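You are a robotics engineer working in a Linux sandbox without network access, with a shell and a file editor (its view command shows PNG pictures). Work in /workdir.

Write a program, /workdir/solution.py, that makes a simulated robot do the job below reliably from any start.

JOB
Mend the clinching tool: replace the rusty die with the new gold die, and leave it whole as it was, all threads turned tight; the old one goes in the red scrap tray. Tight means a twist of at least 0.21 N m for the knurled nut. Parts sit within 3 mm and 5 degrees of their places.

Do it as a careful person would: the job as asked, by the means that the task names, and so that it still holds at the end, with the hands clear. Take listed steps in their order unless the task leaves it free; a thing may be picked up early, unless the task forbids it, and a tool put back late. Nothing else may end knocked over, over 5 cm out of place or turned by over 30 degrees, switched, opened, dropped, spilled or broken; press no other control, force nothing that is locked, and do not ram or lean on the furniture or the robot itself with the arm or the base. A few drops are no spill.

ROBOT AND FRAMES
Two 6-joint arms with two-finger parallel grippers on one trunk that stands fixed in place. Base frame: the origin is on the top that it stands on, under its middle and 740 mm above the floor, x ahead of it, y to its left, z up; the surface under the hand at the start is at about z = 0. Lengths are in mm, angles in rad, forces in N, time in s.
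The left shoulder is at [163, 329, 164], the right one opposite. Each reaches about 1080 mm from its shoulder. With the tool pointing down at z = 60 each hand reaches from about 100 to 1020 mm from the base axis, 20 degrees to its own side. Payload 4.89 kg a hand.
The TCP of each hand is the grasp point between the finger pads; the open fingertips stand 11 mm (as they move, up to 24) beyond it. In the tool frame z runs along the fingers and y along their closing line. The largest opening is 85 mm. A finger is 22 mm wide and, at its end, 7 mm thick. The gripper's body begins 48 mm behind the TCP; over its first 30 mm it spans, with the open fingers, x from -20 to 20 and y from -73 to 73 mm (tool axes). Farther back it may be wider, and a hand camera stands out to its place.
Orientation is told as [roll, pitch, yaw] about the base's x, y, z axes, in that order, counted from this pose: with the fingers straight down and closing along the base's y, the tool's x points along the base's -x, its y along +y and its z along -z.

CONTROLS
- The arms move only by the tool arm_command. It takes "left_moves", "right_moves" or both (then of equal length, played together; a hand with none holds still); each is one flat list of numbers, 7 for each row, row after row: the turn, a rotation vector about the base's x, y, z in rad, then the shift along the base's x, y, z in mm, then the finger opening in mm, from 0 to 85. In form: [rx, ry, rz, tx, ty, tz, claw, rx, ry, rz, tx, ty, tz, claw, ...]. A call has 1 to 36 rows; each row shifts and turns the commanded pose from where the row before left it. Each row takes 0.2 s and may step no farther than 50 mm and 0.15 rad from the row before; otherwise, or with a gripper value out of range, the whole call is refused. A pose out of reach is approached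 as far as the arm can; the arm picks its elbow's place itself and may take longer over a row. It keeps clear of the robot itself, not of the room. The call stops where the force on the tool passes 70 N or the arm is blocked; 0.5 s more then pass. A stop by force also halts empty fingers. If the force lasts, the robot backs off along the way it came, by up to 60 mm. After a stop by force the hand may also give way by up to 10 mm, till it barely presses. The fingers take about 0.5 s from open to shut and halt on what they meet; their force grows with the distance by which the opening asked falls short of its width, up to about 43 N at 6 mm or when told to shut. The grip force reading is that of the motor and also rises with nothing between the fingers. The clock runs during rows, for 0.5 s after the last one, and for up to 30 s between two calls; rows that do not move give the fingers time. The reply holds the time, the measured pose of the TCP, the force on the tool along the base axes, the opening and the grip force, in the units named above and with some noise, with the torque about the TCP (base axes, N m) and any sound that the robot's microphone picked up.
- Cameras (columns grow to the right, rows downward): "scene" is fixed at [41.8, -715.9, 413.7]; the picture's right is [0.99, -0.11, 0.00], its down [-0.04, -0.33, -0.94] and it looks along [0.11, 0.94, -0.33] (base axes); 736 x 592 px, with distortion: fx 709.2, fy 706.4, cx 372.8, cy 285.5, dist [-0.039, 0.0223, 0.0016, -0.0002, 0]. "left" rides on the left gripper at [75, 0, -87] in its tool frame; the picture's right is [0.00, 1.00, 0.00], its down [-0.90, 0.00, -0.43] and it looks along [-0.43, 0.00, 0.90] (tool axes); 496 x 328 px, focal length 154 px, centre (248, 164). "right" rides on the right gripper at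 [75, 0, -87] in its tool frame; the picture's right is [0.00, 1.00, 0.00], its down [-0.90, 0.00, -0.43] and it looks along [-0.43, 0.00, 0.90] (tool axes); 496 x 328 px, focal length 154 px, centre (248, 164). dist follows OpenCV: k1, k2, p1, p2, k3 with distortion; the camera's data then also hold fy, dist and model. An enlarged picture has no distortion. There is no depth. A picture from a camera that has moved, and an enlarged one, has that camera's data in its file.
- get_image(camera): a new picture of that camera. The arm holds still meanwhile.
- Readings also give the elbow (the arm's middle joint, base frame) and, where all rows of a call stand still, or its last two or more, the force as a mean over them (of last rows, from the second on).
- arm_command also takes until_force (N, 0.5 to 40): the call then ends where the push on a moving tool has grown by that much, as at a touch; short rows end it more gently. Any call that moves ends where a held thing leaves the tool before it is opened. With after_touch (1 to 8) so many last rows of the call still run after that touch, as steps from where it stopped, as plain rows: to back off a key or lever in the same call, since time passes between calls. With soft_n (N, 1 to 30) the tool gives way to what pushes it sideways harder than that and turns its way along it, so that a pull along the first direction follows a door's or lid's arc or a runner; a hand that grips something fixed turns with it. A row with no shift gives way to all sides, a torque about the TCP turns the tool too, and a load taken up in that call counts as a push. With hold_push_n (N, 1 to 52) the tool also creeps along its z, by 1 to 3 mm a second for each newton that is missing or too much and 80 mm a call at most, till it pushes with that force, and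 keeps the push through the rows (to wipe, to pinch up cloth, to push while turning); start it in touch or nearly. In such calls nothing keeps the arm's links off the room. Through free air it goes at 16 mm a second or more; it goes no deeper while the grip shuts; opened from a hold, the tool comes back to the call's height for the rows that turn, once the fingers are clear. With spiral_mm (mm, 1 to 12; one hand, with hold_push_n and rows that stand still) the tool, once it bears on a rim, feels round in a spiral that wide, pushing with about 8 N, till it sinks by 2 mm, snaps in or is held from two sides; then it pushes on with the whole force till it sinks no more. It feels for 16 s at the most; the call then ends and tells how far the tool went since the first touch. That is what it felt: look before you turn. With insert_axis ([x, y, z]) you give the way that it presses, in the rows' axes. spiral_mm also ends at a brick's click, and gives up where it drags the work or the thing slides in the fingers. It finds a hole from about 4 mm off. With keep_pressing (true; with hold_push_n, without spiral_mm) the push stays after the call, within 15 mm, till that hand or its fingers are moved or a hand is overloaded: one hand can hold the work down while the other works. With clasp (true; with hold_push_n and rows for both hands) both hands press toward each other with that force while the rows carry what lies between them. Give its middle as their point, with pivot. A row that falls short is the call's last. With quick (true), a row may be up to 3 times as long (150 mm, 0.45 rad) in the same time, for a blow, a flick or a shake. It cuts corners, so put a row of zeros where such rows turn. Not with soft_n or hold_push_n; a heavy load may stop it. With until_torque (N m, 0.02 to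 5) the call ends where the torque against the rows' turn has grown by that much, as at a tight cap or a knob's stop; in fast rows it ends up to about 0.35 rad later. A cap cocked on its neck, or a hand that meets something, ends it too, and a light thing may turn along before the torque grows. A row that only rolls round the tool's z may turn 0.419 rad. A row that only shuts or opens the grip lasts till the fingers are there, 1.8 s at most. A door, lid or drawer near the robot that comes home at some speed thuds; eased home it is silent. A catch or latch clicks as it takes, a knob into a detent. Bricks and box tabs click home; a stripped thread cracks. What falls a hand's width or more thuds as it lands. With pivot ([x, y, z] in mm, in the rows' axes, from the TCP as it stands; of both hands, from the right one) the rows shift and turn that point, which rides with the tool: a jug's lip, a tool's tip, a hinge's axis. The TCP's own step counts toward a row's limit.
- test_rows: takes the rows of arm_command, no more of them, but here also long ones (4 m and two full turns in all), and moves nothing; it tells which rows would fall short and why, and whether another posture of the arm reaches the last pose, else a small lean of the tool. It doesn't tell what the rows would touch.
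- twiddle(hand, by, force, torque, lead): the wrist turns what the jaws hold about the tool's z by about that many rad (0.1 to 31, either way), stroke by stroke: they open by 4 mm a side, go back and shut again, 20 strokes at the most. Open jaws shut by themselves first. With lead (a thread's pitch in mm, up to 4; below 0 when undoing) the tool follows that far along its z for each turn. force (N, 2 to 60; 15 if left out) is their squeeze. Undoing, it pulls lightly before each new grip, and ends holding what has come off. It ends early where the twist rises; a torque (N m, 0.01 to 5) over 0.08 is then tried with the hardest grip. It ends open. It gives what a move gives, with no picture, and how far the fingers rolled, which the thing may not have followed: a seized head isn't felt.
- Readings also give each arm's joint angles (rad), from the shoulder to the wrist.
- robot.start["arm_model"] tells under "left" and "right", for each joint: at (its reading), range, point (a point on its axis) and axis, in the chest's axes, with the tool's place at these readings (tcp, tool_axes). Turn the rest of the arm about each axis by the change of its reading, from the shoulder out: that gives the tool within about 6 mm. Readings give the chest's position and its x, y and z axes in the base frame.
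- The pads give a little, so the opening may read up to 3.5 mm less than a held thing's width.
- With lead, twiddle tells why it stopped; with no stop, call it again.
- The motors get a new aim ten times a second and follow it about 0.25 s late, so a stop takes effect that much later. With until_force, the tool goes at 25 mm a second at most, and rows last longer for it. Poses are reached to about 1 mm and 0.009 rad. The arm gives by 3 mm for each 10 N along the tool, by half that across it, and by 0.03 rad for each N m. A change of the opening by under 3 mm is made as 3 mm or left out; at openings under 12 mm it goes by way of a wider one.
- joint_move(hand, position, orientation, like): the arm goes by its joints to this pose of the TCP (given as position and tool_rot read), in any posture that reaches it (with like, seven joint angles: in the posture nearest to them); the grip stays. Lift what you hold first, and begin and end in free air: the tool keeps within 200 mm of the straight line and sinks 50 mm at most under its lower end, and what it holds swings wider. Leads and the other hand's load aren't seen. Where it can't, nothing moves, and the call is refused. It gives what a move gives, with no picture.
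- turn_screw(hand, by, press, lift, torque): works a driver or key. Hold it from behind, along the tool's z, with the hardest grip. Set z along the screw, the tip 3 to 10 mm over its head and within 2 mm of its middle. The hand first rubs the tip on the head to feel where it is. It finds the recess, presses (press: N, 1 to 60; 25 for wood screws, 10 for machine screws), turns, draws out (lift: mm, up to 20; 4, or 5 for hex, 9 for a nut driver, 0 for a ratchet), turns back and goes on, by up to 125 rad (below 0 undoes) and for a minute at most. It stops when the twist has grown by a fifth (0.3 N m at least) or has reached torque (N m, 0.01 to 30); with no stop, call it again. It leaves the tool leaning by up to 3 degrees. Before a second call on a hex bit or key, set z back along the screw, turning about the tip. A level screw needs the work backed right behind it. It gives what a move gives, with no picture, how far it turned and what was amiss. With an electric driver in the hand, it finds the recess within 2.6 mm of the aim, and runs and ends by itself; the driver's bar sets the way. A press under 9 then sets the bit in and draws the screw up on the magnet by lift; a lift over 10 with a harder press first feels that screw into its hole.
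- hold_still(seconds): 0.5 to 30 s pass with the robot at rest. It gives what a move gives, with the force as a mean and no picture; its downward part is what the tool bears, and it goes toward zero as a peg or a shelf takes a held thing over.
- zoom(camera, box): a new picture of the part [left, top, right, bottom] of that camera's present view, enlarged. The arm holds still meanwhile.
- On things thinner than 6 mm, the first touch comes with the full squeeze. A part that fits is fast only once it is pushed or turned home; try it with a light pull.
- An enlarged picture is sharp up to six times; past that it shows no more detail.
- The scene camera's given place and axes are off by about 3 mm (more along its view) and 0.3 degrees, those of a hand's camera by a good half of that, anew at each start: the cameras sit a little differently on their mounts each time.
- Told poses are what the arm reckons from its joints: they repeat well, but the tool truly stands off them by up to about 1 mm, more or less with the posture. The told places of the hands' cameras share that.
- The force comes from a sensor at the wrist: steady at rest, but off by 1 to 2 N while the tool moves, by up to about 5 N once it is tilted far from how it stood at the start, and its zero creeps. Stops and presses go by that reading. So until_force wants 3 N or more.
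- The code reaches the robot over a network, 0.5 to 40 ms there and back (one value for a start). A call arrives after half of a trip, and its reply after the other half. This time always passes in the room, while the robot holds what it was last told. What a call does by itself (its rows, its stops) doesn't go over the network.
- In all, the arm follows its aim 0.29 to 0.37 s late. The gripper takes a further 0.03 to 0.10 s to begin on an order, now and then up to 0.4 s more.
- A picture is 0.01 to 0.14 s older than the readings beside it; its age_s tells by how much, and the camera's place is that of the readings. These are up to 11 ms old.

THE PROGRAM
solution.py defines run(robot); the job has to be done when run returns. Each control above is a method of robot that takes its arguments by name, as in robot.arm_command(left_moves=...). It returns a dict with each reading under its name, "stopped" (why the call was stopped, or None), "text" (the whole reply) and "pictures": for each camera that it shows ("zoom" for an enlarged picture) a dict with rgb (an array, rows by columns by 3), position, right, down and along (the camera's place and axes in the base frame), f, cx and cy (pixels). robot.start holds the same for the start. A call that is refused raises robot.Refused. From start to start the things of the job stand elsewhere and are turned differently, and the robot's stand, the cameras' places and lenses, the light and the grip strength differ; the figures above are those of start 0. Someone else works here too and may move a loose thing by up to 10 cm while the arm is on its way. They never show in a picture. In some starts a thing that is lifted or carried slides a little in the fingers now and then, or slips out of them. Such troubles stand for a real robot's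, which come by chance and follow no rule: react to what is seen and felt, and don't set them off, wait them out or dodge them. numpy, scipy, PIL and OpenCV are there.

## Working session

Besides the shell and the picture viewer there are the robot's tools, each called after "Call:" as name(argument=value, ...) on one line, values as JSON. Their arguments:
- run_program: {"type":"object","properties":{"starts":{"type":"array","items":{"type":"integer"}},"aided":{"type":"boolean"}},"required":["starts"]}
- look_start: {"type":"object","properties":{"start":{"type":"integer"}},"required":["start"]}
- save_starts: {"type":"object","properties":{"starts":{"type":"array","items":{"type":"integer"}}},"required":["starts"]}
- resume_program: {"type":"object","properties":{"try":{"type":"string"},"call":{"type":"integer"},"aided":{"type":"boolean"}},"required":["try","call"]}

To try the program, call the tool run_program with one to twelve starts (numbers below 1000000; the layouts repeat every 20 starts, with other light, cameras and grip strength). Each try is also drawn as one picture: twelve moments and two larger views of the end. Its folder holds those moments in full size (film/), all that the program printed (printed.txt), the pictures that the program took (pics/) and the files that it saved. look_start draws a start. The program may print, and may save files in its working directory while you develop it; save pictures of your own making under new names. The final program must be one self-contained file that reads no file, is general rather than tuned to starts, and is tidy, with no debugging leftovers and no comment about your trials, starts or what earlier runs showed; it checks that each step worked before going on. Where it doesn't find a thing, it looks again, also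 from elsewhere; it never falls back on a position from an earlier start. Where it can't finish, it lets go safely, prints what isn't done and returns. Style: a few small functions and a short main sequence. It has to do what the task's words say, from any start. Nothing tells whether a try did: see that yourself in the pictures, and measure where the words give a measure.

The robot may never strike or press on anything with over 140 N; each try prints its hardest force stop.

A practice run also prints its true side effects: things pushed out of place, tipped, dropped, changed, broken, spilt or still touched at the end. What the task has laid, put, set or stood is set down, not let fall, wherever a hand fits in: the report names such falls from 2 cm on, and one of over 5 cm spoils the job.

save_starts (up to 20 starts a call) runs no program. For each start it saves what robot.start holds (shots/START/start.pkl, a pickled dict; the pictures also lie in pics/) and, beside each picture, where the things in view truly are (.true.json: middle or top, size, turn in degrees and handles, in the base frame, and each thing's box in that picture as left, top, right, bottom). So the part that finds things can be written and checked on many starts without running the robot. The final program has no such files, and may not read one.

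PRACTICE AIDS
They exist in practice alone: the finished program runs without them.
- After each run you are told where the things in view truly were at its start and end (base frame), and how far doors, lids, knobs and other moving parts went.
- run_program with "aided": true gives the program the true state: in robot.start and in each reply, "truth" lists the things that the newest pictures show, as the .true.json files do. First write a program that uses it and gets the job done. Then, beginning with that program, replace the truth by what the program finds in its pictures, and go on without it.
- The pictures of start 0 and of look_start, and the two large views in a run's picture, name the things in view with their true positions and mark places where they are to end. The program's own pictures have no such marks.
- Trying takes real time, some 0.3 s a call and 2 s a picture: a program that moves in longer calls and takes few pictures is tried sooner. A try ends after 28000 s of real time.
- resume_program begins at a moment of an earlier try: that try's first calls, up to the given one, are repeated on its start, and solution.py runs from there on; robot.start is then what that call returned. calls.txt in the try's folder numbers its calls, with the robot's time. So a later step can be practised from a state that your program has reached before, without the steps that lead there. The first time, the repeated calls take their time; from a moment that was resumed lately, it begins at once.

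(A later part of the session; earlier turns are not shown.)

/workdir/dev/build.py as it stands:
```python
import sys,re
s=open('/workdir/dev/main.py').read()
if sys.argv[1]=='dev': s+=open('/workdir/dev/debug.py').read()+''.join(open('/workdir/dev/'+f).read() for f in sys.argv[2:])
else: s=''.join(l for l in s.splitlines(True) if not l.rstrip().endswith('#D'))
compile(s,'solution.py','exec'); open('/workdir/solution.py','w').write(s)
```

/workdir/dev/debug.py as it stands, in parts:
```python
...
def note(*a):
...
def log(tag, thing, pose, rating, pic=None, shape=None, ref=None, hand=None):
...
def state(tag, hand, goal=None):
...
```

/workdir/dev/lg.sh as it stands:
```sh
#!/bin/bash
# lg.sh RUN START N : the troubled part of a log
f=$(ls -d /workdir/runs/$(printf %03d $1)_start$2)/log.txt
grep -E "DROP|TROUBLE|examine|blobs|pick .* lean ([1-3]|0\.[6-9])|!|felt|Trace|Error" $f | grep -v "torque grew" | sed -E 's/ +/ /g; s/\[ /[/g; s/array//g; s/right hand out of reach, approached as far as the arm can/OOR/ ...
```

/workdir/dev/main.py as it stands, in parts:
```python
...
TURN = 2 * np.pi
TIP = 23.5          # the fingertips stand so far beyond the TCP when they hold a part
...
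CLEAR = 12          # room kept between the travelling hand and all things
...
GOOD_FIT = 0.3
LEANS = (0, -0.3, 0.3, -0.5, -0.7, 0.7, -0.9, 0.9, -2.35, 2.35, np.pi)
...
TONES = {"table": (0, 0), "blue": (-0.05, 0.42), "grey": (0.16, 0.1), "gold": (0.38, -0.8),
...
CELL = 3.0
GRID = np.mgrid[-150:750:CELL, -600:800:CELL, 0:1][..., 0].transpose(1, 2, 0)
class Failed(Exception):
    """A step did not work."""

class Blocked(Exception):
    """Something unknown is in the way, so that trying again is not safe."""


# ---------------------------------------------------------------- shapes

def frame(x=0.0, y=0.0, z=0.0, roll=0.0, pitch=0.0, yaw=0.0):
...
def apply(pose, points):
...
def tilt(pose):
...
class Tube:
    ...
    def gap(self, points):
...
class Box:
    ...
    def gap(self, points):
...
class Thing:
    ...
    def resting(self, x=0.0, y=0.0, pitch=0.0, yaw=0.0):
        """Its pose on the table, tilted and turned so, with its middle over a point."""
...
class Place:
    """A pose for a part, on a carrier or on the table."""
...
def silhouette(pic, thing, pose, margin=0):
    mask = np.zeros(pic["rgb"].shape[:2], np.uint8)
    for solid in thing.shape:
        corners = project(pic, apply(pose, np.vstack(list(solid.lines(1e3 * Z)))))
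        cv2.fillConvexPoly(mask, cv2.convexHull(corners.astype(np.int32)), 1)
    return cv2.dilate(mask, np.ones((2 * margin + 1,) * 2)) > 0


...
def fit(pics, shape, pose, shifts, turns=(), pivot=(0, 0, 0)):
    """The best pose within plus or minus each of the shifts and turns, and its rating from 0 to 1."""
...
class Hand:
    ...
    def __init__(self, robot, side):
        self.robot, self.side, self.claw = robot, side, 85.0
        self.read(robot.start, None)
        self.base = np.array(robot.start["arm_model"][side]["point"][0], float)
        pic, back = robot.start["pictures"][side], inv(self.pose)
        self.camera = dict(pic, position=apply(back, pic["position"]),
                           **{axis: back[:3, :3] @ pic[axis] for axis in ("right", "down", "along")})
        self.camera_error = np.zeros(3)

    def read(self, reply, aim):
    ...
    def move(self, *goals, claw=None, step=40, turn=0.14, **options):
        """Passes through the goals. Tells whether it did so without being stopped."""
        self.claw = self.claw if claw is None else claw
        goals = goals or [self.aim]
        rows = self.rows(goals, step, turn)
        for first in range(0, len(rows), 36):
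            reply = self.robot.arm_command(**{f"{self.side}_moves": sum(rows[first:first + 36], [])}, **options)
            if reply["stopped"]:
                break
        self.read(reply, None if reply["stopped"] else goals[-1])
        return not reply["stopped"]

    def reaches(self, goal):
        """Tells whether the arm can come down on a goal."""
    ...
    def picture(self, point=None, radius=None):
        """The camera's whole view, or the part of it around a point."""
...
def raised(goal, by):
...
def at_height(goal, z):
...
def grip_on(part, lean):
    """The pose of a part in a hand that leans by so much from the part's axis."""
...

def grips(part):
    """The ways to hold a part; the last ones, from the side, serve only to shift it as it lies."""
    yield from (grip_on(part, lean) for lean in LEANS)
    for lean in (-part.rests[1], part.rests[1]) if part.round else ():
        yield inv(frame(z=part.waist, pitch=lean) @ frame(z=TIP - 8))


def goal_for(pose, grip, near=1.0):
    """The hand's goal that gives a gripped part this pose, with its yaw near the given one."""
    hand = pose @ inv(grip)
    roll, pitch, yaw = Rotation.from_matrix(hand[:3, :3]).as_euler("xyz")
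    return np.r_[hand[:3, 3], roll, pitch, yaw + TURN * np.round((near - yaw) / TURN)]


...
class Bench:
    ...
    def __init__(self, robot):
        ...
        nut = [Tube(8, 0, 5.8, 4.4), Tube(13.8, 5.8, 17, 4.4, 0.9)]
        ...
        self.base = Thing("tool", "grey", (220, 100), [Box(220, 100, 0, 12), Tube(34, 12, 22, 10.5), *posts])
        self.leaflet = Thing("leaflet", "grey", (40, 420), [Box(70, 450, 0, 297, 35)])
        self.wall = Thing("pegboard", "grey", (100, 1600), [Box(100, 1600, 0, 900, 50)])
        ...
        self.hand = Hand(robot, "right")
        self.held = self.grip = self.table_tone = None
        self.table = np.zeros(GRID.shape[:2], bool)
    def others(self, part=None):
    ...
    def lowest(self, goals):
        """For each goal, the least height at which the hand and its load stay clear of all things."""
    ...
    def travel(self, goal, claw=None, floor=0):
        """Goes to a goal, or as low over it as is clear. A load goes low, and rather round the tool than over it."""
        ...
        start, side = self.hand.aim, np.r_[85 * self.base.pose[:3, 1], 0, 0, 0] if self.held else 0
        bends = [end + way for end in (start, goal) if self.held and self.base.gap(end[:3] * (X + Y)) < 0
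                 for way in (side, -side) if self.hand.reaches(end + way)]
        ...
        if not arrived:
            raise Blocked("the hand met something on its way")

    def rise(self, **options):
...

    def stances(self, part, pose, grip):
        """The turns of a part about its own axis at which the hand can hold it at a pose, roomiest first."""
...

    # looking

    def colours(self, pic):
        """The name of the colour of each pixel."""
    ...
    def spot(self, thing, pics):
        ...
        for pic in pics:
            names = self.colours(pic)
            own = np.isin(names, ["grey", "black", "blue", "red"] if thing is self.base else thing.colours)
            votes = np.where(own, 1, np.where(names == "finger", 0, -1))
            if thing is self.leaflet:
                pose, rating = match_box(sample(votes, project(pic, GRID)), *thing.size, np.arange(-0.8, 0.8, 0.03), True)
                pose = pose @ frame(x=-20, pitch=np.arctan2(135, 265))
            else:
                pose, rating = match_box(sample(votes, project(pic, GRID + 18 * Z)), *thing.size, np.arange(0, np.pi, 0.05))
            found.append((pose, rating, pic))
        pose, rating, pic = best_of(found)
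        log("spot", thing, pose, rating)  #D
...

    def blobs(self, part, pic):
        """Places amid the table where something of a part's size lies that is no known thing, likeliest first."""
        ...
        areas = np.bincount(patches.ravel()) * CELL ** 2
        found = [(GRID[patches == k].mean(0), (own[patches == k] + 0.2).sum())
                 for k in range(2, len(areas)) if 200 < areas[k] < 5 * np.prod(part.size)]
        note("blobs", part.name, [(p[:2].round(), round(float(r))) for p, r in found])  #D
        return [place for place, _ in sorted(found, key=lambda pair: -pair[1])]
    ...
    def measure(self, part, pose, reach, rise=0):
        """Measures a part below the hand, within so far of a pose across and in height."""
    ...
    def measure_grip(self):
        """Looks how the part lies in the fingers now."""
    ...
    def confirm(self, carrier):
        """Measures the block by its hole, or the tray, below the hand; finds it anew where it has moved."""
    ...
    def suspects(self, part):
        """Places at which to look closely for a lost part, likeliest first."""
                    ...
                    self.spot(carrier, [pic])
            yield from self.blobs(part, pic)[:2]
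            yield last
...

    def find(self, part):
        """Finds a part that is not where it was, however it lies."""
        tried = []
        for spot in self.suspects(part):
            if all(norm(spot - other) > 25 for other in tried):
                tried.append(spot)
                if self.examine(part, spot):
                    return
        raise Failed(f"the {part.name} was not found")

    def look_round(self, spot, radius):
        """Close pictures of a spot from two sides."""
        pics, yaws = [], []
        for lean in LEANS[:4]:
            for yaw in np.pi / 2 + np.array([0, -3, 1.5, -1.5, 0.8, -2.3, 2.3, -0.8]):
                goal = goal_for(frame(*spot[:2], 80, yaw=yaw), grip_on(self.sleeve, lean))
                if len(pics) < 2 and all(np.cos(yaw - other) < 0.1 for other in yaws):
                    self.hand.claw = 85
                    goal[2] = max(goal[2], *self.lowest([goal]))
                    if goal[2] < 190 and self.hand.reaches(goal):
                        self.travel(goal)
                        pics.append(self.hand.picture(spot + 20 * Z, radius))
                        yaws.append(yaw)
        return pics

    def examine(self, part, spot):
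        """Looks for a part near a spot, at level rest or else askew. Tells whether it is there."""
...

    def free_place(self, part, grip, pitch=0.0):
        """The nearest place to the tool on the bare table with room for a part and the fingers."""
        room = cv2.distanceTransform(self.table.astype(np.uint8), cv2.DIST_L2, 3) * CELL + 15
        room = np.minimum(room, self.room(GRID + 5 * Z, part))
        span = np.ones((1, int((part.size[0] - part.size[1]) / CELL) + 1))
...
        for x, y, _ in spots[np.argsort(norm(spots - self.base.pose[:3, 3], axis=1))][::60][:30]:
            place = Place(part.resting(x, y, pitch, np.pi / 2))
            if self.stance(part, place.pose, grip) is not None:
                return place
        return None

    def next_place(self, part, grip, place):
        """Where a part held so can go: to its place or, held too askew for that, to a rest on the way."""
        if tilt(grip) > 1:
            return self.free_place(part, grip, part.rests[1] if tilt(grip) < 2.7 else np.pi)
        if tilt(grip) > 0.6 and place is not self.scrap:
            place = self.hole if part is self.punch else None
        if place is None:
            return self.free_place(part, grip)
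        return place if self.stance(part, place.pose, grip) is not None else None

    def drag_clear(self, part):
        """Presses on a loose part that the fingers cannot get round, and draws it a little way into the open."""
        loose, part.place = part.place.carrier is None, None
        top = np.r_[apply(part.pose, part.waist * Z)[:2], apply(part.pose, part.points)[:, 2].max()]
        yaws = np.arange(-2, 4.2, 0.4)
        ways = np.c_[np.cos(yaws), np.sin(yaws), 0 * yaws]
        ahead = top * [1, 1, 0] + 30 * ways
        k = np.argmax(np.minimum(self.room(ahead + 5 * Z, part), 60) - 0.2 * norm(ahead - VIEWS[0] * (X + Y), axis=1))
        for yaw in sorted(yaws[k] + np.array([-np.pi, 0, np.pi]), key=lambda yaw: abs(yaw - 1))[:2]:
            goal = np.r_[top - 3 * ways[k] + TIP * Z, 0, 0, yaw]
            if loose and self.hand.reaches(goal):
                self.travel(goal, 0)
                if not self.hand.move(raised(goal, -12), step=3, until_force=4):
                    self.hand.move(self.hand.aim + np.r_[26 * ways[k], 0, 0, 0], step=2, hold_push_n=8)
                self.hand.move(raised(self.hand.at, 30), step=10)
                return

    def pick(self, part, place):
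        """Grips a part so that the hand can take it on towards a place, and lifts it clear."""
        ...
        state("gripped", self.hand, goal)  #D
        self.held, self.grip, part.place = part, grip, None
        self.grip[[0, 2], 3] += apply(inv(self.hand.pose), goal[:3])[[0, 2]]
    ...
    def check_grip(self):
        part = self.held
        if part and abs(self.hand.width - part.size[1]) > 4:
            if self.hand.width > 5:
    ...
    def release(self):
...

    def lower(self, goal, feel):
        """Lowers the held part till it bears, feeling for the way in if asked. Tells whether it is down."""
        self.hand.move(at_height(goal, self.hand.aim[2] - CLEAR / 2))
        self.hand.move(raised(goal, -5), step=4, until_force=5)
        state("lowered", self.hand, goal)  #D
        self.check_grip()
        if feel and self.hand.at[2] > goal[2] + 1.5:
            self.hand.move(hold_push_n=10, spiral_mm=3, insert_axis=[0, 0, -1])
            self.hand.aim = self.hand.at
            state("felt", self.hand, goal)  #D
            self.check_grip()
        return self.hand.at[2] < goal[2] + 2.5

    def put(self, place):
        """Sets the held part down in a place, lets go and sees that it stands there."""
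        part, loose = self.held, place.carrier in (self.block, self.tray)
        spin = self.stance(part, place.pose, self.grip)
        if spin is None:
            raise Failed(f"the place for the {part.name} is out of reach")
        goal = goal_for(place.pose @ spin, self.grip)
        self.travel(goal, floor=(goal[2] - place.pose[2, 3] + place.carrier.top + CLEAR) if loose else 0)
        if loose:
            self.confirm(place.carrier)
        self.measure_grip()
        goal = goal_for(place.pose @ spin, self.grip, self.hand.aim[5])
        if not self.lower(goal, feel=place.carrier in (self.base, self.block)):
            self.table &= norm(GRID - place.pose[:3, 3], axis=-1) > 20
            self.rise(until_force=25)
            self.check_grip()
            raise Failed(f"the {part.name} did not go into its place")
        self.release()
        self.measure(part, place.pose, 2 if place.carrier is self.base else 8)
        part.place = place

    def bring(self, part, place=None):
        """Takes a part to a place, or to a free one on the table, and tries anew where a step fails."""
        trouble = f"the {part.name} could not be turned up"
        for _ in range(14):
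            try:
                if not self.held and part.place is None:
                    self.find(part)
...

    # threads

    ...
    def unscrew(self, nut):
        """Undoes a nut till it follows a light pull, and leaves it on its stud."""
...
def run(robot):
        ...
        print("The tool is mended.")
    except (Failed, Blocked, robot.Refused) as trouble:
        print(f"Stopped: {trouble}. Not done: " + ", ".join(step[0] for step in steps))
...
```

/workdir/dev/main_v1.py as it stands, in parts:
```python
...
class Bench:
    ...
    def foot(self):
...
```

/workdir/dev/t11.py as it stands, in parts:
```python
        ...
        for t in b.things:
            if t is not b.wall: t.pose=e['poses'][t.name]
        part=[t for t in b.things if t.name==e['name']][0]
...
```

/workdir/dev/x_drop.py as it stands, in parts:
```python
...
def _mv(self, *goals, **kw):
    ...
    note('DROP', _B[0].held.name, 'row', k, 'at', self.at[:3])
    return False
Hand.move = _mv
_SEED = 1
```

```bash
cd /workdir; cp dev/main.py dev/main_v4.py; python3 - <<'E'
s=open('/workdir/dev/main.py').read()
def rep(a,b,n=1):
    global s
    assert s.count(a)==n,(s.count(a),a)
    s=s.replace(a,b)
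def block(a,b,new):
    global s
    i=s.index(a); j=s.index(b,i); s=s[:i]+new+s[j:]
rep("LEANS = (0, -0.3, 0.3, -0.5, -0.7, 0.7, -0.9, 0.9, -2.35, 2.35, np.pi)\n","")
block('class Blocked','# ------','''class GiveUp(Exception):
    """Trying again is of no use, or not safe."""


''')
s=s.replace("raise Blocked(","raise GiveUp(").replace("(Failed, Blocked, robot","(Failed, GiveUp, robot")
rep('''    return cv2.dilate(mask, np.ones((2 * margin + 1,) * 2)) > 0''','''    return (cv2.dilate if margin > 0 else cv2.erode)(mask, np.ones((2 * abs(margin) + 1,) * 2)) > 0''')
rep('''self.robot, self.side, self.claw = robot, side, 85.0''','''self.robot, self.side, self.claw, self.stop = robot, side, 85.0, None''')
rep('''        self.read(reply, None if reply["stopped"] else goals[-1])
        return not reply["stopped"]''','''        self.stop = reply["stopped"]
        self.read(reply, None if self.stop else goals[-1])
        return not self.stop''')
block('def grips(part)','def goal_for','''def grips(part):
    """The ways to hold a part: from its top, from its side only to shift it as it lies, and from its foot."""
    yield from (grip_on(part, lean) for lean in (0, -0.3, 0.3, -0.5, -0.7, 0.7, -0.9, 0.9))
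    for lean in (-part.rests[1], part.rests[1]) if part.round else ():
        yield inv(frame(z=part.waist, pitch=lean) @ frame(z=TIP - 8))
    yield from (grip_on(part, lean) for lean in (-2.35, 2.35, np.pi))


''')
rep("self.held = self.grip = self.table_tone = None","self.held = self.grip = self.planned_grip = self.table_tone = None")
rep("self.base.gap(end[:3] * (X + Y)) < 0","self.base.gap(np.r_[end[:2], 5]) < 0")
block('    def stances(','    # looking','''    def cramp(self, goal, opening, part):
        """How ill a goal suits the hand, for lack of room around a part; infinite where it does not fit."""
        balls = self.hand.balls(goal, opening)
        gaps, wanted = self.gaps(balls, part), np.minimum(balls[:, 3] + 3, 20)
        if (gaps < 1 - wanted / 2).any() or tilt(frame(*goal)) > 0.95:
            return np.inf
        return (np.maximum(wanted - gaps, 0) ** 2).sum() + 10 * abs(goal[5] - np.pi / 2) + 200 * abs(goal[3])

    def choose(self, goals, cramps):
        """The number of the roomiest goal in reach, or None."""
        return next((k for k in np.argsort(cramps) if cramps[k] < np.inf and self.hand.reaches(goals[k])), None)

    def stance(self, part, pose, grip):
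        """The best turn of a part about its own axis for the hand to hold it at a pose, or None."""
        spins = [frame(yaw=yaw) for yaw in np.arange(0, TURN, np.pi / 6 if part.round else np.pi)]
        goals = [goal_for(pose @ spin, grip) for spin in spins]
        k = self.choose(goals, [self.cramp(goal, part.size[1] + 12, part) for goal in goals])
        return None if k is None else spins[k]

''')
rep("frame(x=-20, pitch=np.arctan2(135, 265))","frame(x=-30, pitch=np.arctan2(135, 265))")
rep("[Box(70, 450, 0, 297, 35)]","[Box(80, 450, 0, 297, 40)]")
block('        names = self.colours(pic)\n        left = names','    def blobs','''        names = self.colours(pic)
        left = names.copy()
        for thing in self.others(part):
            left[silhouette(pic, thing, thing.pose, 2) & (names != "finger")] = "table"
            if thing in (self.base, self.block, self.tray, self.bridge):
                odd = np.isin(names, list(set(part.colours) - set(thing.colours))) & silhouette(pic, thing, thing.pose, -2)
                left[odd] = names[odd]
        return left

''')
rep('''        found = [(GRID[patches == k].mean(0), (own[patches == k] + 0.2).sum())
                 for k in range(2, len(areas)) if 200 < areas[k] < 5 * np.prod(part.size)]
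        note("blobs", part.name, [(p[:2].round(), round(float(r))) for p, r in found])  #D''','''        found = [(GRID[patches == k].mean(0), own[patches == k].mean() - abs(np.log(areas[k] / np.prod(part.size))))
                 for k in range(2, len(areas)) if 200 < areas[k] < 5 * np.prod(part.size)]
        note("blobs", part.name, [(*p[:2].astype(int).tolist(), round(float(r), 1)) for p, r in found])  #D''')
rep("self.blobs(part, pic)[:2]","self.blobs(part, pic)[:4]")
block('    def find(','    def examine','''    def find(self, part):
        """Finds a part that is not where it was, however it lies."""
        for _ in range(2):
            tried = []
            for spot in self.suspects(part):
                if all(norm(spot - other) > 25 for other in tried):
                    tried.append(spot)
                    if self.examine(part, spot):
                        return
        raise GiveUp(f"the {part.name} was not found")

    def look_round(self, spot, radius):
        """Close pictures of a spot from two sides."""
        pics, self.hand.claw = [], 85
        for aside in ([0, 0, 110], [70, 0, 110], [50, 80, 110], [50, -80, 110]):
            for yaw in np.pi / 2 + np.array([0, -3, 1.5, -1.5, 0.8, -2.3, 2.3, -0.8]):
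                goal = np.r_[apply(frame(*spot, yaw=yaw), aside), 0, 0, yaw]
                eye = apply(frame(*goal), self.hand.camera["position"])
                if len(pics) < 2 and all(norm((eye - pic["position"])[:2]) > 90 for pic in pics):
                    goal[2] = max(goal[2], *self.lowest([goal]))
                    if goal[2] < 190 and self.hand.reaches(goal):
                        self.travel(goal)
                        pics.append(self.hand.picture(spot + 20 * Z, radius))
        return pics

''')
block('    def free_place(','    def pick(','''    def free_place(self, part, grip, pitch=0.0):
        """The nearest place to the tool on the bare table where a part can be laid and taken up again, more upright."""
        room = cv2.distanceTransform(self.table.astype(np.uint8), cv2.DIST_L2, 3) * CELL + 15
        room = np.minimum(room, self.room(GRID + 5 * Z, part))
        span = np.ones((1, int((part.size[0] - part.size[1]) / CELL) + 1))
        spots = GRID[(cv2.erode(room, span) > 62) & (norm(GRID, axis=-1) > 210)]
        onward = [grip_on(part, lean) for lean in ((0,) if pitch == 0 else (-0.7, 0.7) if pitch < 2 else (-2.35, 2.35))]
        for x, y, _ in spots[np.argsort(norm(spots - self.base.pose[:3, 3], axis=1))][::60][:50]:
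            for yaw in (np.pi / 2, -np.pi / 2, 0, np.pi) if 0 < pitch < 2 else (np.pi / 2,):
                pose = part.resting(x, y, pitch, yaw)
                if all(any(self.stance(part, pose, way) is not None for way in ways) for ways in ([grip], onward)):
                    return Place(pose)
        return None

    def next_place(self, part, grip, place):
        """Where a part held so can go: to its place or, held too askew for that, to a rest on the way."""
        if tilt(grip) > 1:
            return self.free_place(part, grip, part.rests[1] if tilt(grip) < 2.7 else np.pi)
        if place is None or tilt(grip) > 0.6 and place is not self.scrap:
            if part is not self.punch:
                return self.free_place(part, grip)
            place = self.hole
        return place if self.stance(part, place.pose, grip) is not None else None

    def drag_clear(self, part):
        """Draws a loose part that the fingers cannot get round into the open: the bridge by its boss, others by touch."""
        loose, part.place = part.place.carrier is None, None
        opening = 30 if part is self.bridge else 0
        top = np.r_[apply(part.pose, part.waist * Z)[:2], apply(part.pose, part.points)[:, 2].max()]
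        ways = np.array([frame(yaw=yaw)[:3, 0] for yaw in np.arange(0, TURN, 0.4)])
        ahead = top * (X + Y) + 40 * ways + 5 * Z
        way = ways[np.argmax(np.minimum(self.room(ahead, part), 60) - 0.2 * norm(ahead - VIEWS[0] * (X + Y), axis=1))]
        shift = np.r_[32 * way - 1.5 * Z, 0, 0, 0]
        goals = [goal_for(frame(*top - 3 * way, pitch=lean, yaw=yaw), frame(z=-TIP))
                 for lean in (0, -0.4, 0.4) for yaw in np.arange(0, TURN, np.pi / 6)]
        k = self.choose(goals, [sum(self.cramp(end, opening, part) for end in (raised(goal, -5), goal + shift))
                                + 500 * abs(goal[4]) for goal in goals])
        note("drag", part.name, loose, way, k is not None and goals[k])  #D
        if loose and k is not None:
            self.travel(goals[k], opening)
            if not self.hand.move(raised(goals[k], -12), step=3, until_force=4):
                self.hand.move(claw=0)
                self.hand.move(self.hand.aim + shift, step=2, until_force=25)
                self.hand.move(claw=opening)
            self.hand.move(raised(self.hand.aim, 30), step=10)

''')
rep("self.held, self.grip, part.place = part, grip, None","self.held, self.grip, self.planned_grip, part.place = part, grip.copy(), grip, None")
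rep("if part and abs(self.hand.width - part.size[1]) > 4:",'if part and (abs(self.hand.width - part.size[1]) > 4 or "left the tool" in str(self.hand.stop)):')
block('    def lower(','    # threads','''    def lower(self, goal, feel):
        """Lowers the held part till it bears, feeling for the way in if asked. Tells how high it has stayed."""
        self.hand.move(at_height(goal, self.hand.aim[2] - CLEAR / 2))
        self.check_grip()
        self.hand.move(raised(goal, -5), step=4, until_force=5)
        state("lowered", self.hand, goal)  #D
        self.check_grip()
        if feel and self.hand.at[2] > goal[2] + 1.5:
            self.hand.move(hold_push_n=10, spiral_mm=3, insert_axis=[0, 0, -1])
            self.hand.aim = self.hand.at
            state("felt", self.hand, goal)  #D
            self.check_grip()
        return self.hand.at[2] - goal[2]

    def put(self, place):
        """Sets the held part down in a place, lets go and sees that it stands there."""
        part, spin = self.held, place and self.stance(self.held, place.pose, self.planned_grip)
        if spin is None:
            raise Failed(f"there is no place in reach for the {part.name}")
        loose, socket = place.carrier in (self.block, self.tray), place.carrier in (self.block, self.base)
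        goal = goal_for(place.pose @ spin, self.planned_grip)
        self.travel(goal, floor=(goal[2] - place.pose[2, 3] + place.carrier.top + CLEAR) if loose else 0)
        if loose:
            self.confirm(place.carrier)
        self.measure_grip()
        if self.lower(goal_for(place.pose @ spin, self.grip, self.hand.aim[5]), socket) > (2.5 if socket else 9):
            self.table &= norm(GRID - place.pose[:3, 3], axis=-1) > 20
            self.rise(until_force=25)
            self.check_grip()
            if place.carrier is self.base:      # lay it aside, for a new grip
                self.put(self.next_place(part, self.planned_grip, None))
            raise Failed(f"the {part.name} did not go into its place")
        self.release()
        self.measure(part, place.pose, 2 if place.carrier is self.base else 8)
        part.place = place if tilt(place.pose) < 0.1 else None

    def bring(self, part, place=None):
        """Takes a part to a place, or to a free one on the table, and tries anew where a step fails."""
        trouble = f"the {part.name} could not be turned up"
        for _ in range(16):
            try:
                if not self.held and part.place is None:
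                    self.find(part)
                if place and part.place is place:
                    return
                if part in self.nuts and part.place is self.homes[part]:
                    self.unscrew(part)
                if not self.held:
                    self.pick(part, place)
                self.put(self.next_place(part, self.planned_grip, place))
                if place is None and part.place:
                    return
            except Failed as failure:
                trouble = str(failure)
                note("TROUBLE", trouble)  #D
        raise GiveUp(trouble)

''')
open('/workdir/dev/main.py','w').write(s)
t=open('/workdir/dev/x_drop.py').read()
t=t.replace("    return False\n","    self.stop = 'the held thing left the tool'\n    return False\n")
open('/workdir/dev/x_drop.py','w').write(t)
E
sed -i 's/"DROP|TROUBLE|examine|blobs/"DROP|TROUBLE|drag|examine|blobs/' dev/lg.sh
python3 dev/build.py dev x_drop.py; python3 -m pyflakes dev/main.py 2>/dev/null | grep -v "undefined name '\(note\|log\|state\|dump\)'"; cd dev; sed -i "s/print(' ',c,part.name,.*/print(' ',c,part.name,out[0],'true',[tuple(map(int,t)) for t in tr])/; s/if t is not b.wall: t.pose=e\['poses'\]\[t.name\]/t.pose=e['poses'].get(t.name,t.pose)/" t11.py; python3 t11.py 020_start81 020_start86 020_start89 020_start80 | cut -c1-170 | awk '{k=$2 $NF $(NF-1)} c[k]++<4'
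```

```text
020_start81 wall 737.0
  27 punch [(283, -196, 0.9), (438, 132, 0.3)] true [(452, 140, 24)]
  48 punch [(286, -195, 0.8), (434, 131, 0.1)] true [(452, 140, 24)]
  57 punch [(280, -198, -0.5), (437, 132, -0.1)] true [(452, 140, 24)]
  72 punch [(435, 134, 0.1)] true [(452, 140, 24)]
020_start86 wall 737.0
  39 punch [] true [(457, 233, 10)]
  60 punch [(240, -161, -0.4)] true [(457, 233, 10)]
  69 punch [(439, 219, -0.3)] true [(457, 233, 10)]
  78 punch [] true [(457, 233, 10)]
020_start89 wall 698.0
  44 sleeve [(117, 137, 0.1)] true [(115, 137, 15)]
  57 sleeve [(60, 129, 0.1)] true [(60, 129, 15)]
  141 first nut [(237, 69, 0.2), (237, -1, -0.4), (262, 271, 0.5)] true [(230, 160, 65), (263, 270, 9)]
  294 rusty die [(224, -30, 0.4)] true [(223, -28, 13)]
  324 rusty die [(155, 273, 0.4)] true [(153, 273, 13)]
  377 rusty die [(401, -222, 0.5), (537, -134, -0.1)] true [(400, -225, 14)]
  423 rusty die [(395, -223, 0.5), (536, -135, -0.2)] true [(393, -225, 14)]
  469 rusty die [(395, -219, 0.5), (537, -134, -0.1)] true [(393, -221, 14)]
  515 rusty die [(394, -219, 0.5), (537, -135, -0.1)] true [(393, -222, 14)]
  612 rusty die [(394, -222, 0.5), (538, -134, -0.1)] true [(393, -224, 14)]
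  734 rusty die [(378, -170, 0.4), (538, -134, -0.1)] true [(377, -168, 14)]
  764 rusty die [(157, 275, 0.5), (198, -195, -0.4)] true [(156, 273, 14)]
  795 rusty die [(151, 276, 0.4), (213, -222, 0.5)] true [(149, 274, 14)]
020_start80 wall 650.0
  57 sleeve [(298, 270, 0.0)] true [(295, 267, 14)]
  83 sleeve [(295, 203, 0.2)] true [(293, 201, 14)]
  165 first nut [(115, -66, 0.8), (112, 178, 0.4), (208, 203, -0.1)] true [(180, 260, 65), (112, 177, 9)]
  258 second nut [(282, 157, 0.5)] true [(282, 155, 9), (66, 201, 9)]
  351 gold die [(88, 45, 0.3)] true [(86, 44, 13)]
  378 gold die [(91, 53, 0.1)] true [(90, 53, 13)]
  435 first nut [(55, 153, 0.5), (189, 213, -0.3)] true [(294, 123, 9), (53, 152, 9)]
  456 first nut [(55, 153, 0.5), (188, 215, -0.2)] true [(294, 123, 9), (53, 152, 9)]
  459 first nut [] true [(294, 123, 9), (53, 152, 9)]
  494 first nut [(176, 249, -0.1)] true [(294, 123, 9), (53, 152, 9)]
  533 first nut [(187, 142, 0.9), (186, 213, -0.4)] true [(294, 123, 9), (180, 141, 65)]
```

```bash
cd /workdir; ls; ls dev; wc -l dev/main.py; sed -n 1,330p dev/main.py
```

```text
dev
pics
runs
shots
solution.py
start0
tab.py
build.py
cal.pkl
debug.py
e1.py
e2.py
e3.py
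e4.py
e5.py
e6.py
e7.py
e8.py
e9.py
lg.sh
lib0.py
lib1.py
main.py
main_v1.py
main_v2.py
main_v3.py
main_v4.py
mont.py
ov.py
shapes.py
t1.py
t10.py
t11.py
t2.py
t3.py
t4.py
t5.py
t6.py
t7.py
t8.py
t9.py
vis.py
x_drop.py
x_reach.py
x_txt.py
1029 dev/main.py
"""Replaces the rusty die of the clinching tool by the gold one.

The right hand takes the tool apart, puts the old die in the tray and builds the tool up again in the
leaflet's order. Its camera finds each thing by colour, then measures it by fitting its outline.
"""
import re

import cv2
import numpy as np
from numpy.linalg import inv, norm
from scipy.optimize import minimize
from scipy.spatial.transform import Rotation

X, Y, Z = np.eye(3)
TURN = 2 * np.pi
TIP = 23.5          # the fingertips stand so far beyond the TCP when they hold a part
PITCH = 1.25        # of the studs' thread
TIGHT = 0.36        # twist given to the nuts, N m
CLEAR = 12          # room kept between the travelling hand and all things
CEILING = 450.0     # and the height that it stays under
GOOD_FIT = 0.3
VIEWS = [(200, 100, 350), (380, 100, 350), (300, -150, 350), (280, 350, 350), (130, -180, 350), (130, 240, 350)]
TONES = {"table": (0, 0), "blue": (-0.05, 0.42), "grey": (0.16, 0.1), "gold": (0.38, -0.8),
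         "wood": (0.38, -0.23), "red": (0.85, 0.04), "rust": (0.63, -0.18)}
CELL = 3.0
GRID = np.mgrid[-150:750:CELL, -600:800:CELL, 0:1][..., 0].transpose(1, 2, 0)


class Failed(Exception):
    """A step did not work."""


class GiveUp(Exception):
    """Trying again is of no use, or not safe."""


# ---------------------------------------------------------------- shapes

def frame(x=0.0, y=0.0, z=0.0, roll=0.0, pitch=0.0, yaw=0.0):
    pose = np.eye(4)
    pose[:3, :3] = Rotation.from_euler("xyz", [roll, pitch, yaw]).as_matrix()
    pose[:3, 3] = x, y, z
    return pose


def apply(pose, points):
    return np.asarray(points) @ pose[:3, :3].T + pose[:3, 3]


def heading(pose):
    return np.arctan2(pose[1, 0], pose[0, 0])


def tilt(pose):
    return np.arccos(np.clip(pose[2, 2], -1, 1))


def square(reach, step):
    """The points of a level grid around the origin."""
    return np.mgrid[-reach:reach + 0.1:step, -reach:reach + 0.1:step, 0:1][..., 0].transpose(1, 2, 0)


class Tube:
    """An upright cylinder with a bore and a chamfered top."""

    def __init__(self, radius, foot, top, bore=0.0, chamfer=0.0, x=0.0):
        self.radius, self.foot, self.top, self.bore, self.chamfer, self.axis = radius, foot, top, bore, chamfer, x * X

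    def gap(self, points):
        r, z = norm((points - self.axis)[..., :2], axis=-1), points[..., 2]
        rim = np.minimum(self.radius, self.radius - self.chamfer + self.top - np.minimum(z, self.top))
        return np.max([r - rim, (self.bore or -np.inf) - r, self.foot - z, z - self.top], 0)

    def lines(self, eye):
        rings = {(self.radius, self.foot), (self.radius, self.top - self.chamfer), (self.radius - self.chamfer, self.top)}
        rings |= {(self.bore, self.foot), (self.bore, self.top)} if self.bore else set()
        for r, z in rings:
            a = np.linspace(0, TURN, int(3 * r) + 9)
            yield self.axis + np.c_[r * np.cos(a), r * np.sin(a), np.full(len(a), z)]
        x, y, _ = eye - self.axis
        if np.hypot(x, y) > self.radius:
            for a in np.arctan2(y, x) + np.array([1, -1]) * np.arccos(self.radius / np.hypot(x, y)):
                side = self.axis + self.radius * np.array([np.cos(a), np.sin(a), 0])
                yield np.linspace(side + self.foot * Z, side + self.top * Z, int(self.top - self.foot) // 2 + 2)


class Box:
    def __init__(self, length, width, foot, top, x=0.0, y=0.0):
        self.half, self.top = np.array([length, width, top - foot]) / 2, top
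        self.middle = np.array([x, y, (top + foot) / 2])

    def gap(self, points):
        return (np.abs(points - self.middle) - self.half).max(-1)

    def lines(self, eye):
        for k in range(3):
            for signs in ([1, 1, 1], [1, 1, -1], [1, -1, 1], [1, -1, -1]):
                end = self.half * np.roll(signs, k)
                yield self.middle + np.linspace(end, end - 2 * end[k] * np.eye(3)[k], int(self.half[k] / 2) + 2)


class Thing:
    """Something on the bench. A part also has the height over its foot down to which the fingers may
    reach, and the tilts at which it can lie."""

    def __init__(self, name, colours, size, shape, low=0.0, rests=(0, np.pi / 2, np.pi)):
        self.name, self.size, self.shape, self.low, self.rests = name, size, shape, low, rests
        self.colours = colours.split()
        self.top = max(solid.top for solid in shape)
        self.middle = self.top / 2 * Z
        self.points = np.vstack([line for solid in shape for line in solid.lines(1e3 * Z)])
        self.radius = norm(self.points - self.middle, axis=1).max()
        self.waist = self.points[self.points[:, 1] > size[1] / 2 - 1, 2].mean()
        self.round = isinstance(shape[0], Tube)
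        self.pose = self.place = None

    def gap(self, points):
        local = apply(inv(self.pose), points)
        return np.min([solid.gap(local) for solid in self.shape], 0)

    def resting(self, x=0.0, y=0.0, pitch=0.0, yaw=0.0):
        """Its pose on the table, tilted and turned so, with its middle over a point."""
        pose = frame(pitch=pitch, yaw=yaw)
        pose[:3, 3] = np.r_[(x, y) - apply(pose, self.middle)[:2], -apply(pose, self.points)[:, 2].min()]
        return pose


class Place:
    """A pose for a part, on a carrier or on the table."""

    def __init__(self, pose, carrier=None):
        self.local, self.carrier = pose, carrier

    @property
    def pose(self):
        return self.local if self.carrier is None else self.carrier.pose @ self.local


# ---------------------------------------------------------------- pictures

def project(pic, points):
    """Pixel columns and rows of points."""
    ray = np.asarray(points) - pic["position"]
    depth = np.maximum(ray @ pic["along"], 1.0)
    return np.stack([pic["cx"] + pic["f"] * (ray @ pic["right"]) / depth,
                     pic["cy"] + pic["f"] * (ray @ pic["down"]) / depth], -1)


def sample(image, pixels):
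    return cv2.remap(np.asarray(image, np.float32), (pixels - 0.5).astype(np.float32), None, cv2.INTER_LINEAR)


def tones(pic):
    """Log of red over green, of blue over green and of the brightest of the three, for each pixel."""
    red, green, blue = logs = np.log(cv2.GaussianBlur(pic["rgb"], (0, 0), 0.7) + 4.0).transpose(2, 0, 1)
    return np.dstack([red - green, blue - green, logs.max(0)])


def silhouette(pic, thing, pose, margin=0):
    mask = np.zeros(pic["rgb"].shape[:2], np.uint8)
    for solid in thing.shape:
        corners = project(pic, apply(pose, np.vstack(list(solid.lines(1e3 * Z)))))
        cv2.fillConvexPoly(mask, cv2.convexHull(corners.astype(np.int32)), 1)
    return (cv2.dilate if margin > 0 else cv2.erode)(mask, np.ones((2 * abs(margin) + 1,) * 2)) > 0


def share(mask, region):
    return mask[region].sum() / (region.sum() + 1)


def standing_out(pic, mask, part, pose):
    """How much more of a mask lies within a part's silhouette than around it, from -1 to 1."""
    inside = silhouette(pic, part, pose)
    around = silhouette(pic, part, pose, 14) & ~silhouette(pic, part, pose, 5)
    return share(mask, inside) - share(mask, around)


def match_box(chart, length, width, yaws, open_end=False):
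    """Pose and rating of the rectangle that best fits a chart of votes from -1 to 1."""
    x, y, _ = square(CELL * (np.hypot(length, width) // (2 * CELL) + 6), CELL).transpose(2, 0, 1)
    found = []
    for yaw in yaws:
        u, v = x * np.cos(yaw) + y * np.sin(yaw), y * np.cos(yaw) - x * np.sin(yaw)
        gap = np.maximum(np.abs(u) - length / 2, np.abs(v) - width / 2)
        inside, around = gap < 0, (gap >= 0) & (gap < 12) & ((u < length / 2) | (not open_end))
        rating = cv2.filter2D(chart, -1, (inside / inside.sum() - around / around.sum()) / 2)
        found.append((frame(*GRID.reshape(-1, 3)[rating.argmax()], yaw=yaw), rating.max()))
    return best_of(found)


def best_of(rated):
    return max(rated, key=lambda pair: pair[1])


def outline(shape, eye):
    """Points on the edges of a shape that show from the eye, and the edges' directions."""
    lines = [line for solid in shape for line in solid.lines(eye)]
    points = np.vstack([(line[1:] + line[:-1]) / 2 for line in lines])
    ways = np.vstack([np.diff(line, axis=0) for line in lines])
    path = points + np.geomspace(0.4, 120, 24)[:, None, None] * (eye - points) / norm(eye - points, axis=1)[:, None]
    shown = np.min([solid.gap(path).min(0) for solid in shape], 0) > -0.1
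    return points[shown], ways[shown]


def slopes(pic, sigma):
    """The slopes of the blurred picture along its rows and its columns."""
    if sigma not in pic:
        image = cv2.GaussianBlur(np.log(pic["rgb"].astype(np.float32) + 20), (0, 0), sigma)
        pic[sigma] = [cv2.Sobel(image, -1, *order, scale=sigma / 8) for order in ((1, 0), (0, 1))]
    return pic[sigma]


def edge_match(pic, shape, pose, blur, every=1):
    """A function that rates poses near the given one by how well the outline lies on the picture's edges."""
    points, ways = (rows[::every] for rows in outline(shape, apply(inv(pose), pic["position"])))
    along = project(pic, apply(pose, points + 0.1 * ways)) - project(pic, apply(pose, points))
    along = (along / (norm(along, axis=1, keepdims=True) + 1e-9)).astype(np.float32)
    du, dv = slopes(pic, max(1.0, round(blur * pic["f"] / norm(pose[:3, 3] - pic["position"]), 1)))

    def rate(poses):
        pixels = project(pic, points @ poses[:, :3, :3].transpose(0, 2, 1) + poses[:, None, :3, 3])
        u, v = sample(du, pixels), sample(dv, pixels)
        across = norm(u * along[:, 1:] - v * along[:, :1], axis=-1)
        lengthwise = norm(u * along[:, :1] + v * along[:, 1:], axis=-1)
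        return (np.maximum(across - lengthwise, 0) / (across + 0.06)).mean(1)
    return rate


def fit(pics, shape, pose, shifts, turns=(), pivot=(0, 0, 0)):
    """The best pose within plus or minus each of the shifts and turns, and its rating from 0 to 1."""
    size = norm(outline(shape, 1e3 * Z)[0] - pivot, axis=1).mean()
    spans = np.array([norm(shift) for shift in shifts] + [norm(turn) * size for turn in turns])
    pivot = apply(pose, pivot)

    def poses(steps):
        parts = np.clip(steps / spans, -1, 1)
        spin = Rotation.from_rotvec(parts[:, len(shifts):] @ np.reshape(turns, (-1, 3))).as_matrix()
        out = np.tile(pose, (len(steps), 1, 1))
        out[:, :3, :3] = spin @ pose[:3, :3]
        out[:, :3, 3] = spin @ (pose[:3, 3] - pivot) + pivot + parts[:, :len(shifts)] @ np.array(shifts)
        return out

    def rate(steps):
        return np.mean([match(poses(steps)) for match in matches], 0)

    random = np.random.default_rng(0)
    steps = random.uniform(-1, 1, (2000, len(spans))) * spans
    best = np.zeros((1, len(spans)))
    for blur, spread in ((1.0, 1.4), (0.8, 0.9), (0.5, 0.6), (0.35, 0.35), (0.2, 0.2), (0.15, 0)):
        matches = [edge_match(pic, shape, poses(best[:1])[0], blur) for pic in pics]
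        steps = np.vstack([best, steps])
        best = steps[np.argsort(-rate(steps))[:20]]
        steps = np.repeat(best, 25, 0) + random.normal(0, spread, (500, len(spans)))
    found = minimize(lambda step: -rate(step[None])[0], best[0], method="Nelder-Mead", options=dict(
        xatol=0.01, initial_simplex=best[0] + 0.3 * np.eye(len(spans) + 1, len(spans))))
    return poses(found.x[None])[0], -found.fun


def likely_poses(pics, masks, part, spot, things, tilts):
    """The poses that best suit the pictures and their masks among all in which a part can lie near a spot."""
    ground = spot + square(140, 2)
    height = np.zeros(ground.shape[:2])
    for z in range(1, 100, 2):
        for thing in things:
            height[thing.gap(ground + z * Z) < 0] = z + 1
    shifts, found = square(45, 3).reshape(-1, 3), []
    for pitch in tilts:
        turns = 1 if part.round and abs(np.sin(pitch)) < 0.01 else int(1.4 * part.radius)
        for yaw in np.arange(turns) * TURN / turns:
            pose = part.resting(*spot[:2], pitch, yaw)
            core = apply(pose, (part.points[::3] - part.middle) * (1 - 2.5 / part.radius) + part.middle)
            cells = np.round((core[:, :2] + shifts[:, None, :2] - ground[0, 0, :2]) / 2).astype(int).clip(0, 140)
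            moves = shifts + (height[cells[..., 0], cells[..., 1]] - core[:, 2]).max(1, initial=0)[:, None] * Z
            poses = np.tile(pose, (len(moves), 1, 1))
            poses[:, :3, 3] += moves
            ratings = sum(edge_match(pic, part.shape, pose, 1.2, 2)(poses)
                          + 0.3 * sample(mask, project(pic, core[::3] + moves[:, None])).mean(1)
                          for pic, mask in zip(pics, masks))
            found.append((poses[ratings.argmax()], ratings.max()))
    return [pose for pose, _ in sorted(found, key=lambda pair: -pair[1])[:6]]


# ---------------------------------------------------------------- the hand

class Hand:
    """One arm with its camera. Its goals are x, y, z, roll, pitch and a yaw that counts whole turns."""

    SLACK = np.repeat([0.5, 0.004], 3)

    def __init__(self, robot, side):
        self.robot, self.side, self.claw, self.stop = robot, side, 85.0, None
        self.read(robot.start, None)
        self.base = np.array(robot.start["arm_model"][side]["point"][0], float)
        pic, back = robot.start["pictures"][side], inv(self.pose)
        self.camera = dict(pic, position=apply(back, pic["position"]),
                           **{axis: back[:3, :3] @ pic[axis] for axis in ("right", "down", "along")})
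        self.camera_error = np.zeros(3)

    def read(self, reply, aim):
        position, turn, joints, force, torque, width = (np.array(reply[f"{self.side}_{key}"], float) for key in (
            "position", "tool_rot", "joint angles", "wrist_force", "torque", "width"))
        turn[2] += TURN * np.round((joints[0] - joints[6] - turn[2]) / TURN)
        self.at, self.force, self.twist, self.width = np.r_[position, turn], force, torque[2], float(width)
        self.pose, self.middle_yaw = frame(*self.at), joints[0]
        if aim is None:
            self.aim = self.at
        else:
            self.aim = self.at + np.clip(0.7 * (aim - self.at), -self.SLACK, self.SLACK)

    def rows(self, goals, step, turn):
        rows = []
        for start, goal in zip([self.aim, *goals], goals):
            count = int(max(norm((goal - start)[:3]) / step, norm((goal - start)[3:], 1) / turn)) + 1
            path = np.linspace(start, goal, count + 1)
            spins = Rotation.from_euler("xyz", path[:, 3:])
            rows += np.c_[(spins[1:] * spins[:-1].inv()).as_rotvec(), np.diff(path[:, :3], axis=0),
                          np.full(count, self.claw)].tolist()
        return rows

    def move(self, *goals, claw=None, step=40, turn=0.14, **options):
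        """Passes through the goals. Tells whether it did so without being stopped."""
        self.claw = self.claw if claw is None else claw
        goals = goals or [self.aim]
        rows = self.rows(goals, step, turn)
        for first in range(0, len(rows), 36):
            reply = self.robot.arm_command(**{f"{self.side}_moves": sum(rows[first:first + 36], [])}, **options)
            if reply["stopped"]:
                break
        self.stop = reply["stopped"]
        self.read(reply, None if self.stop else goals[-1])
```

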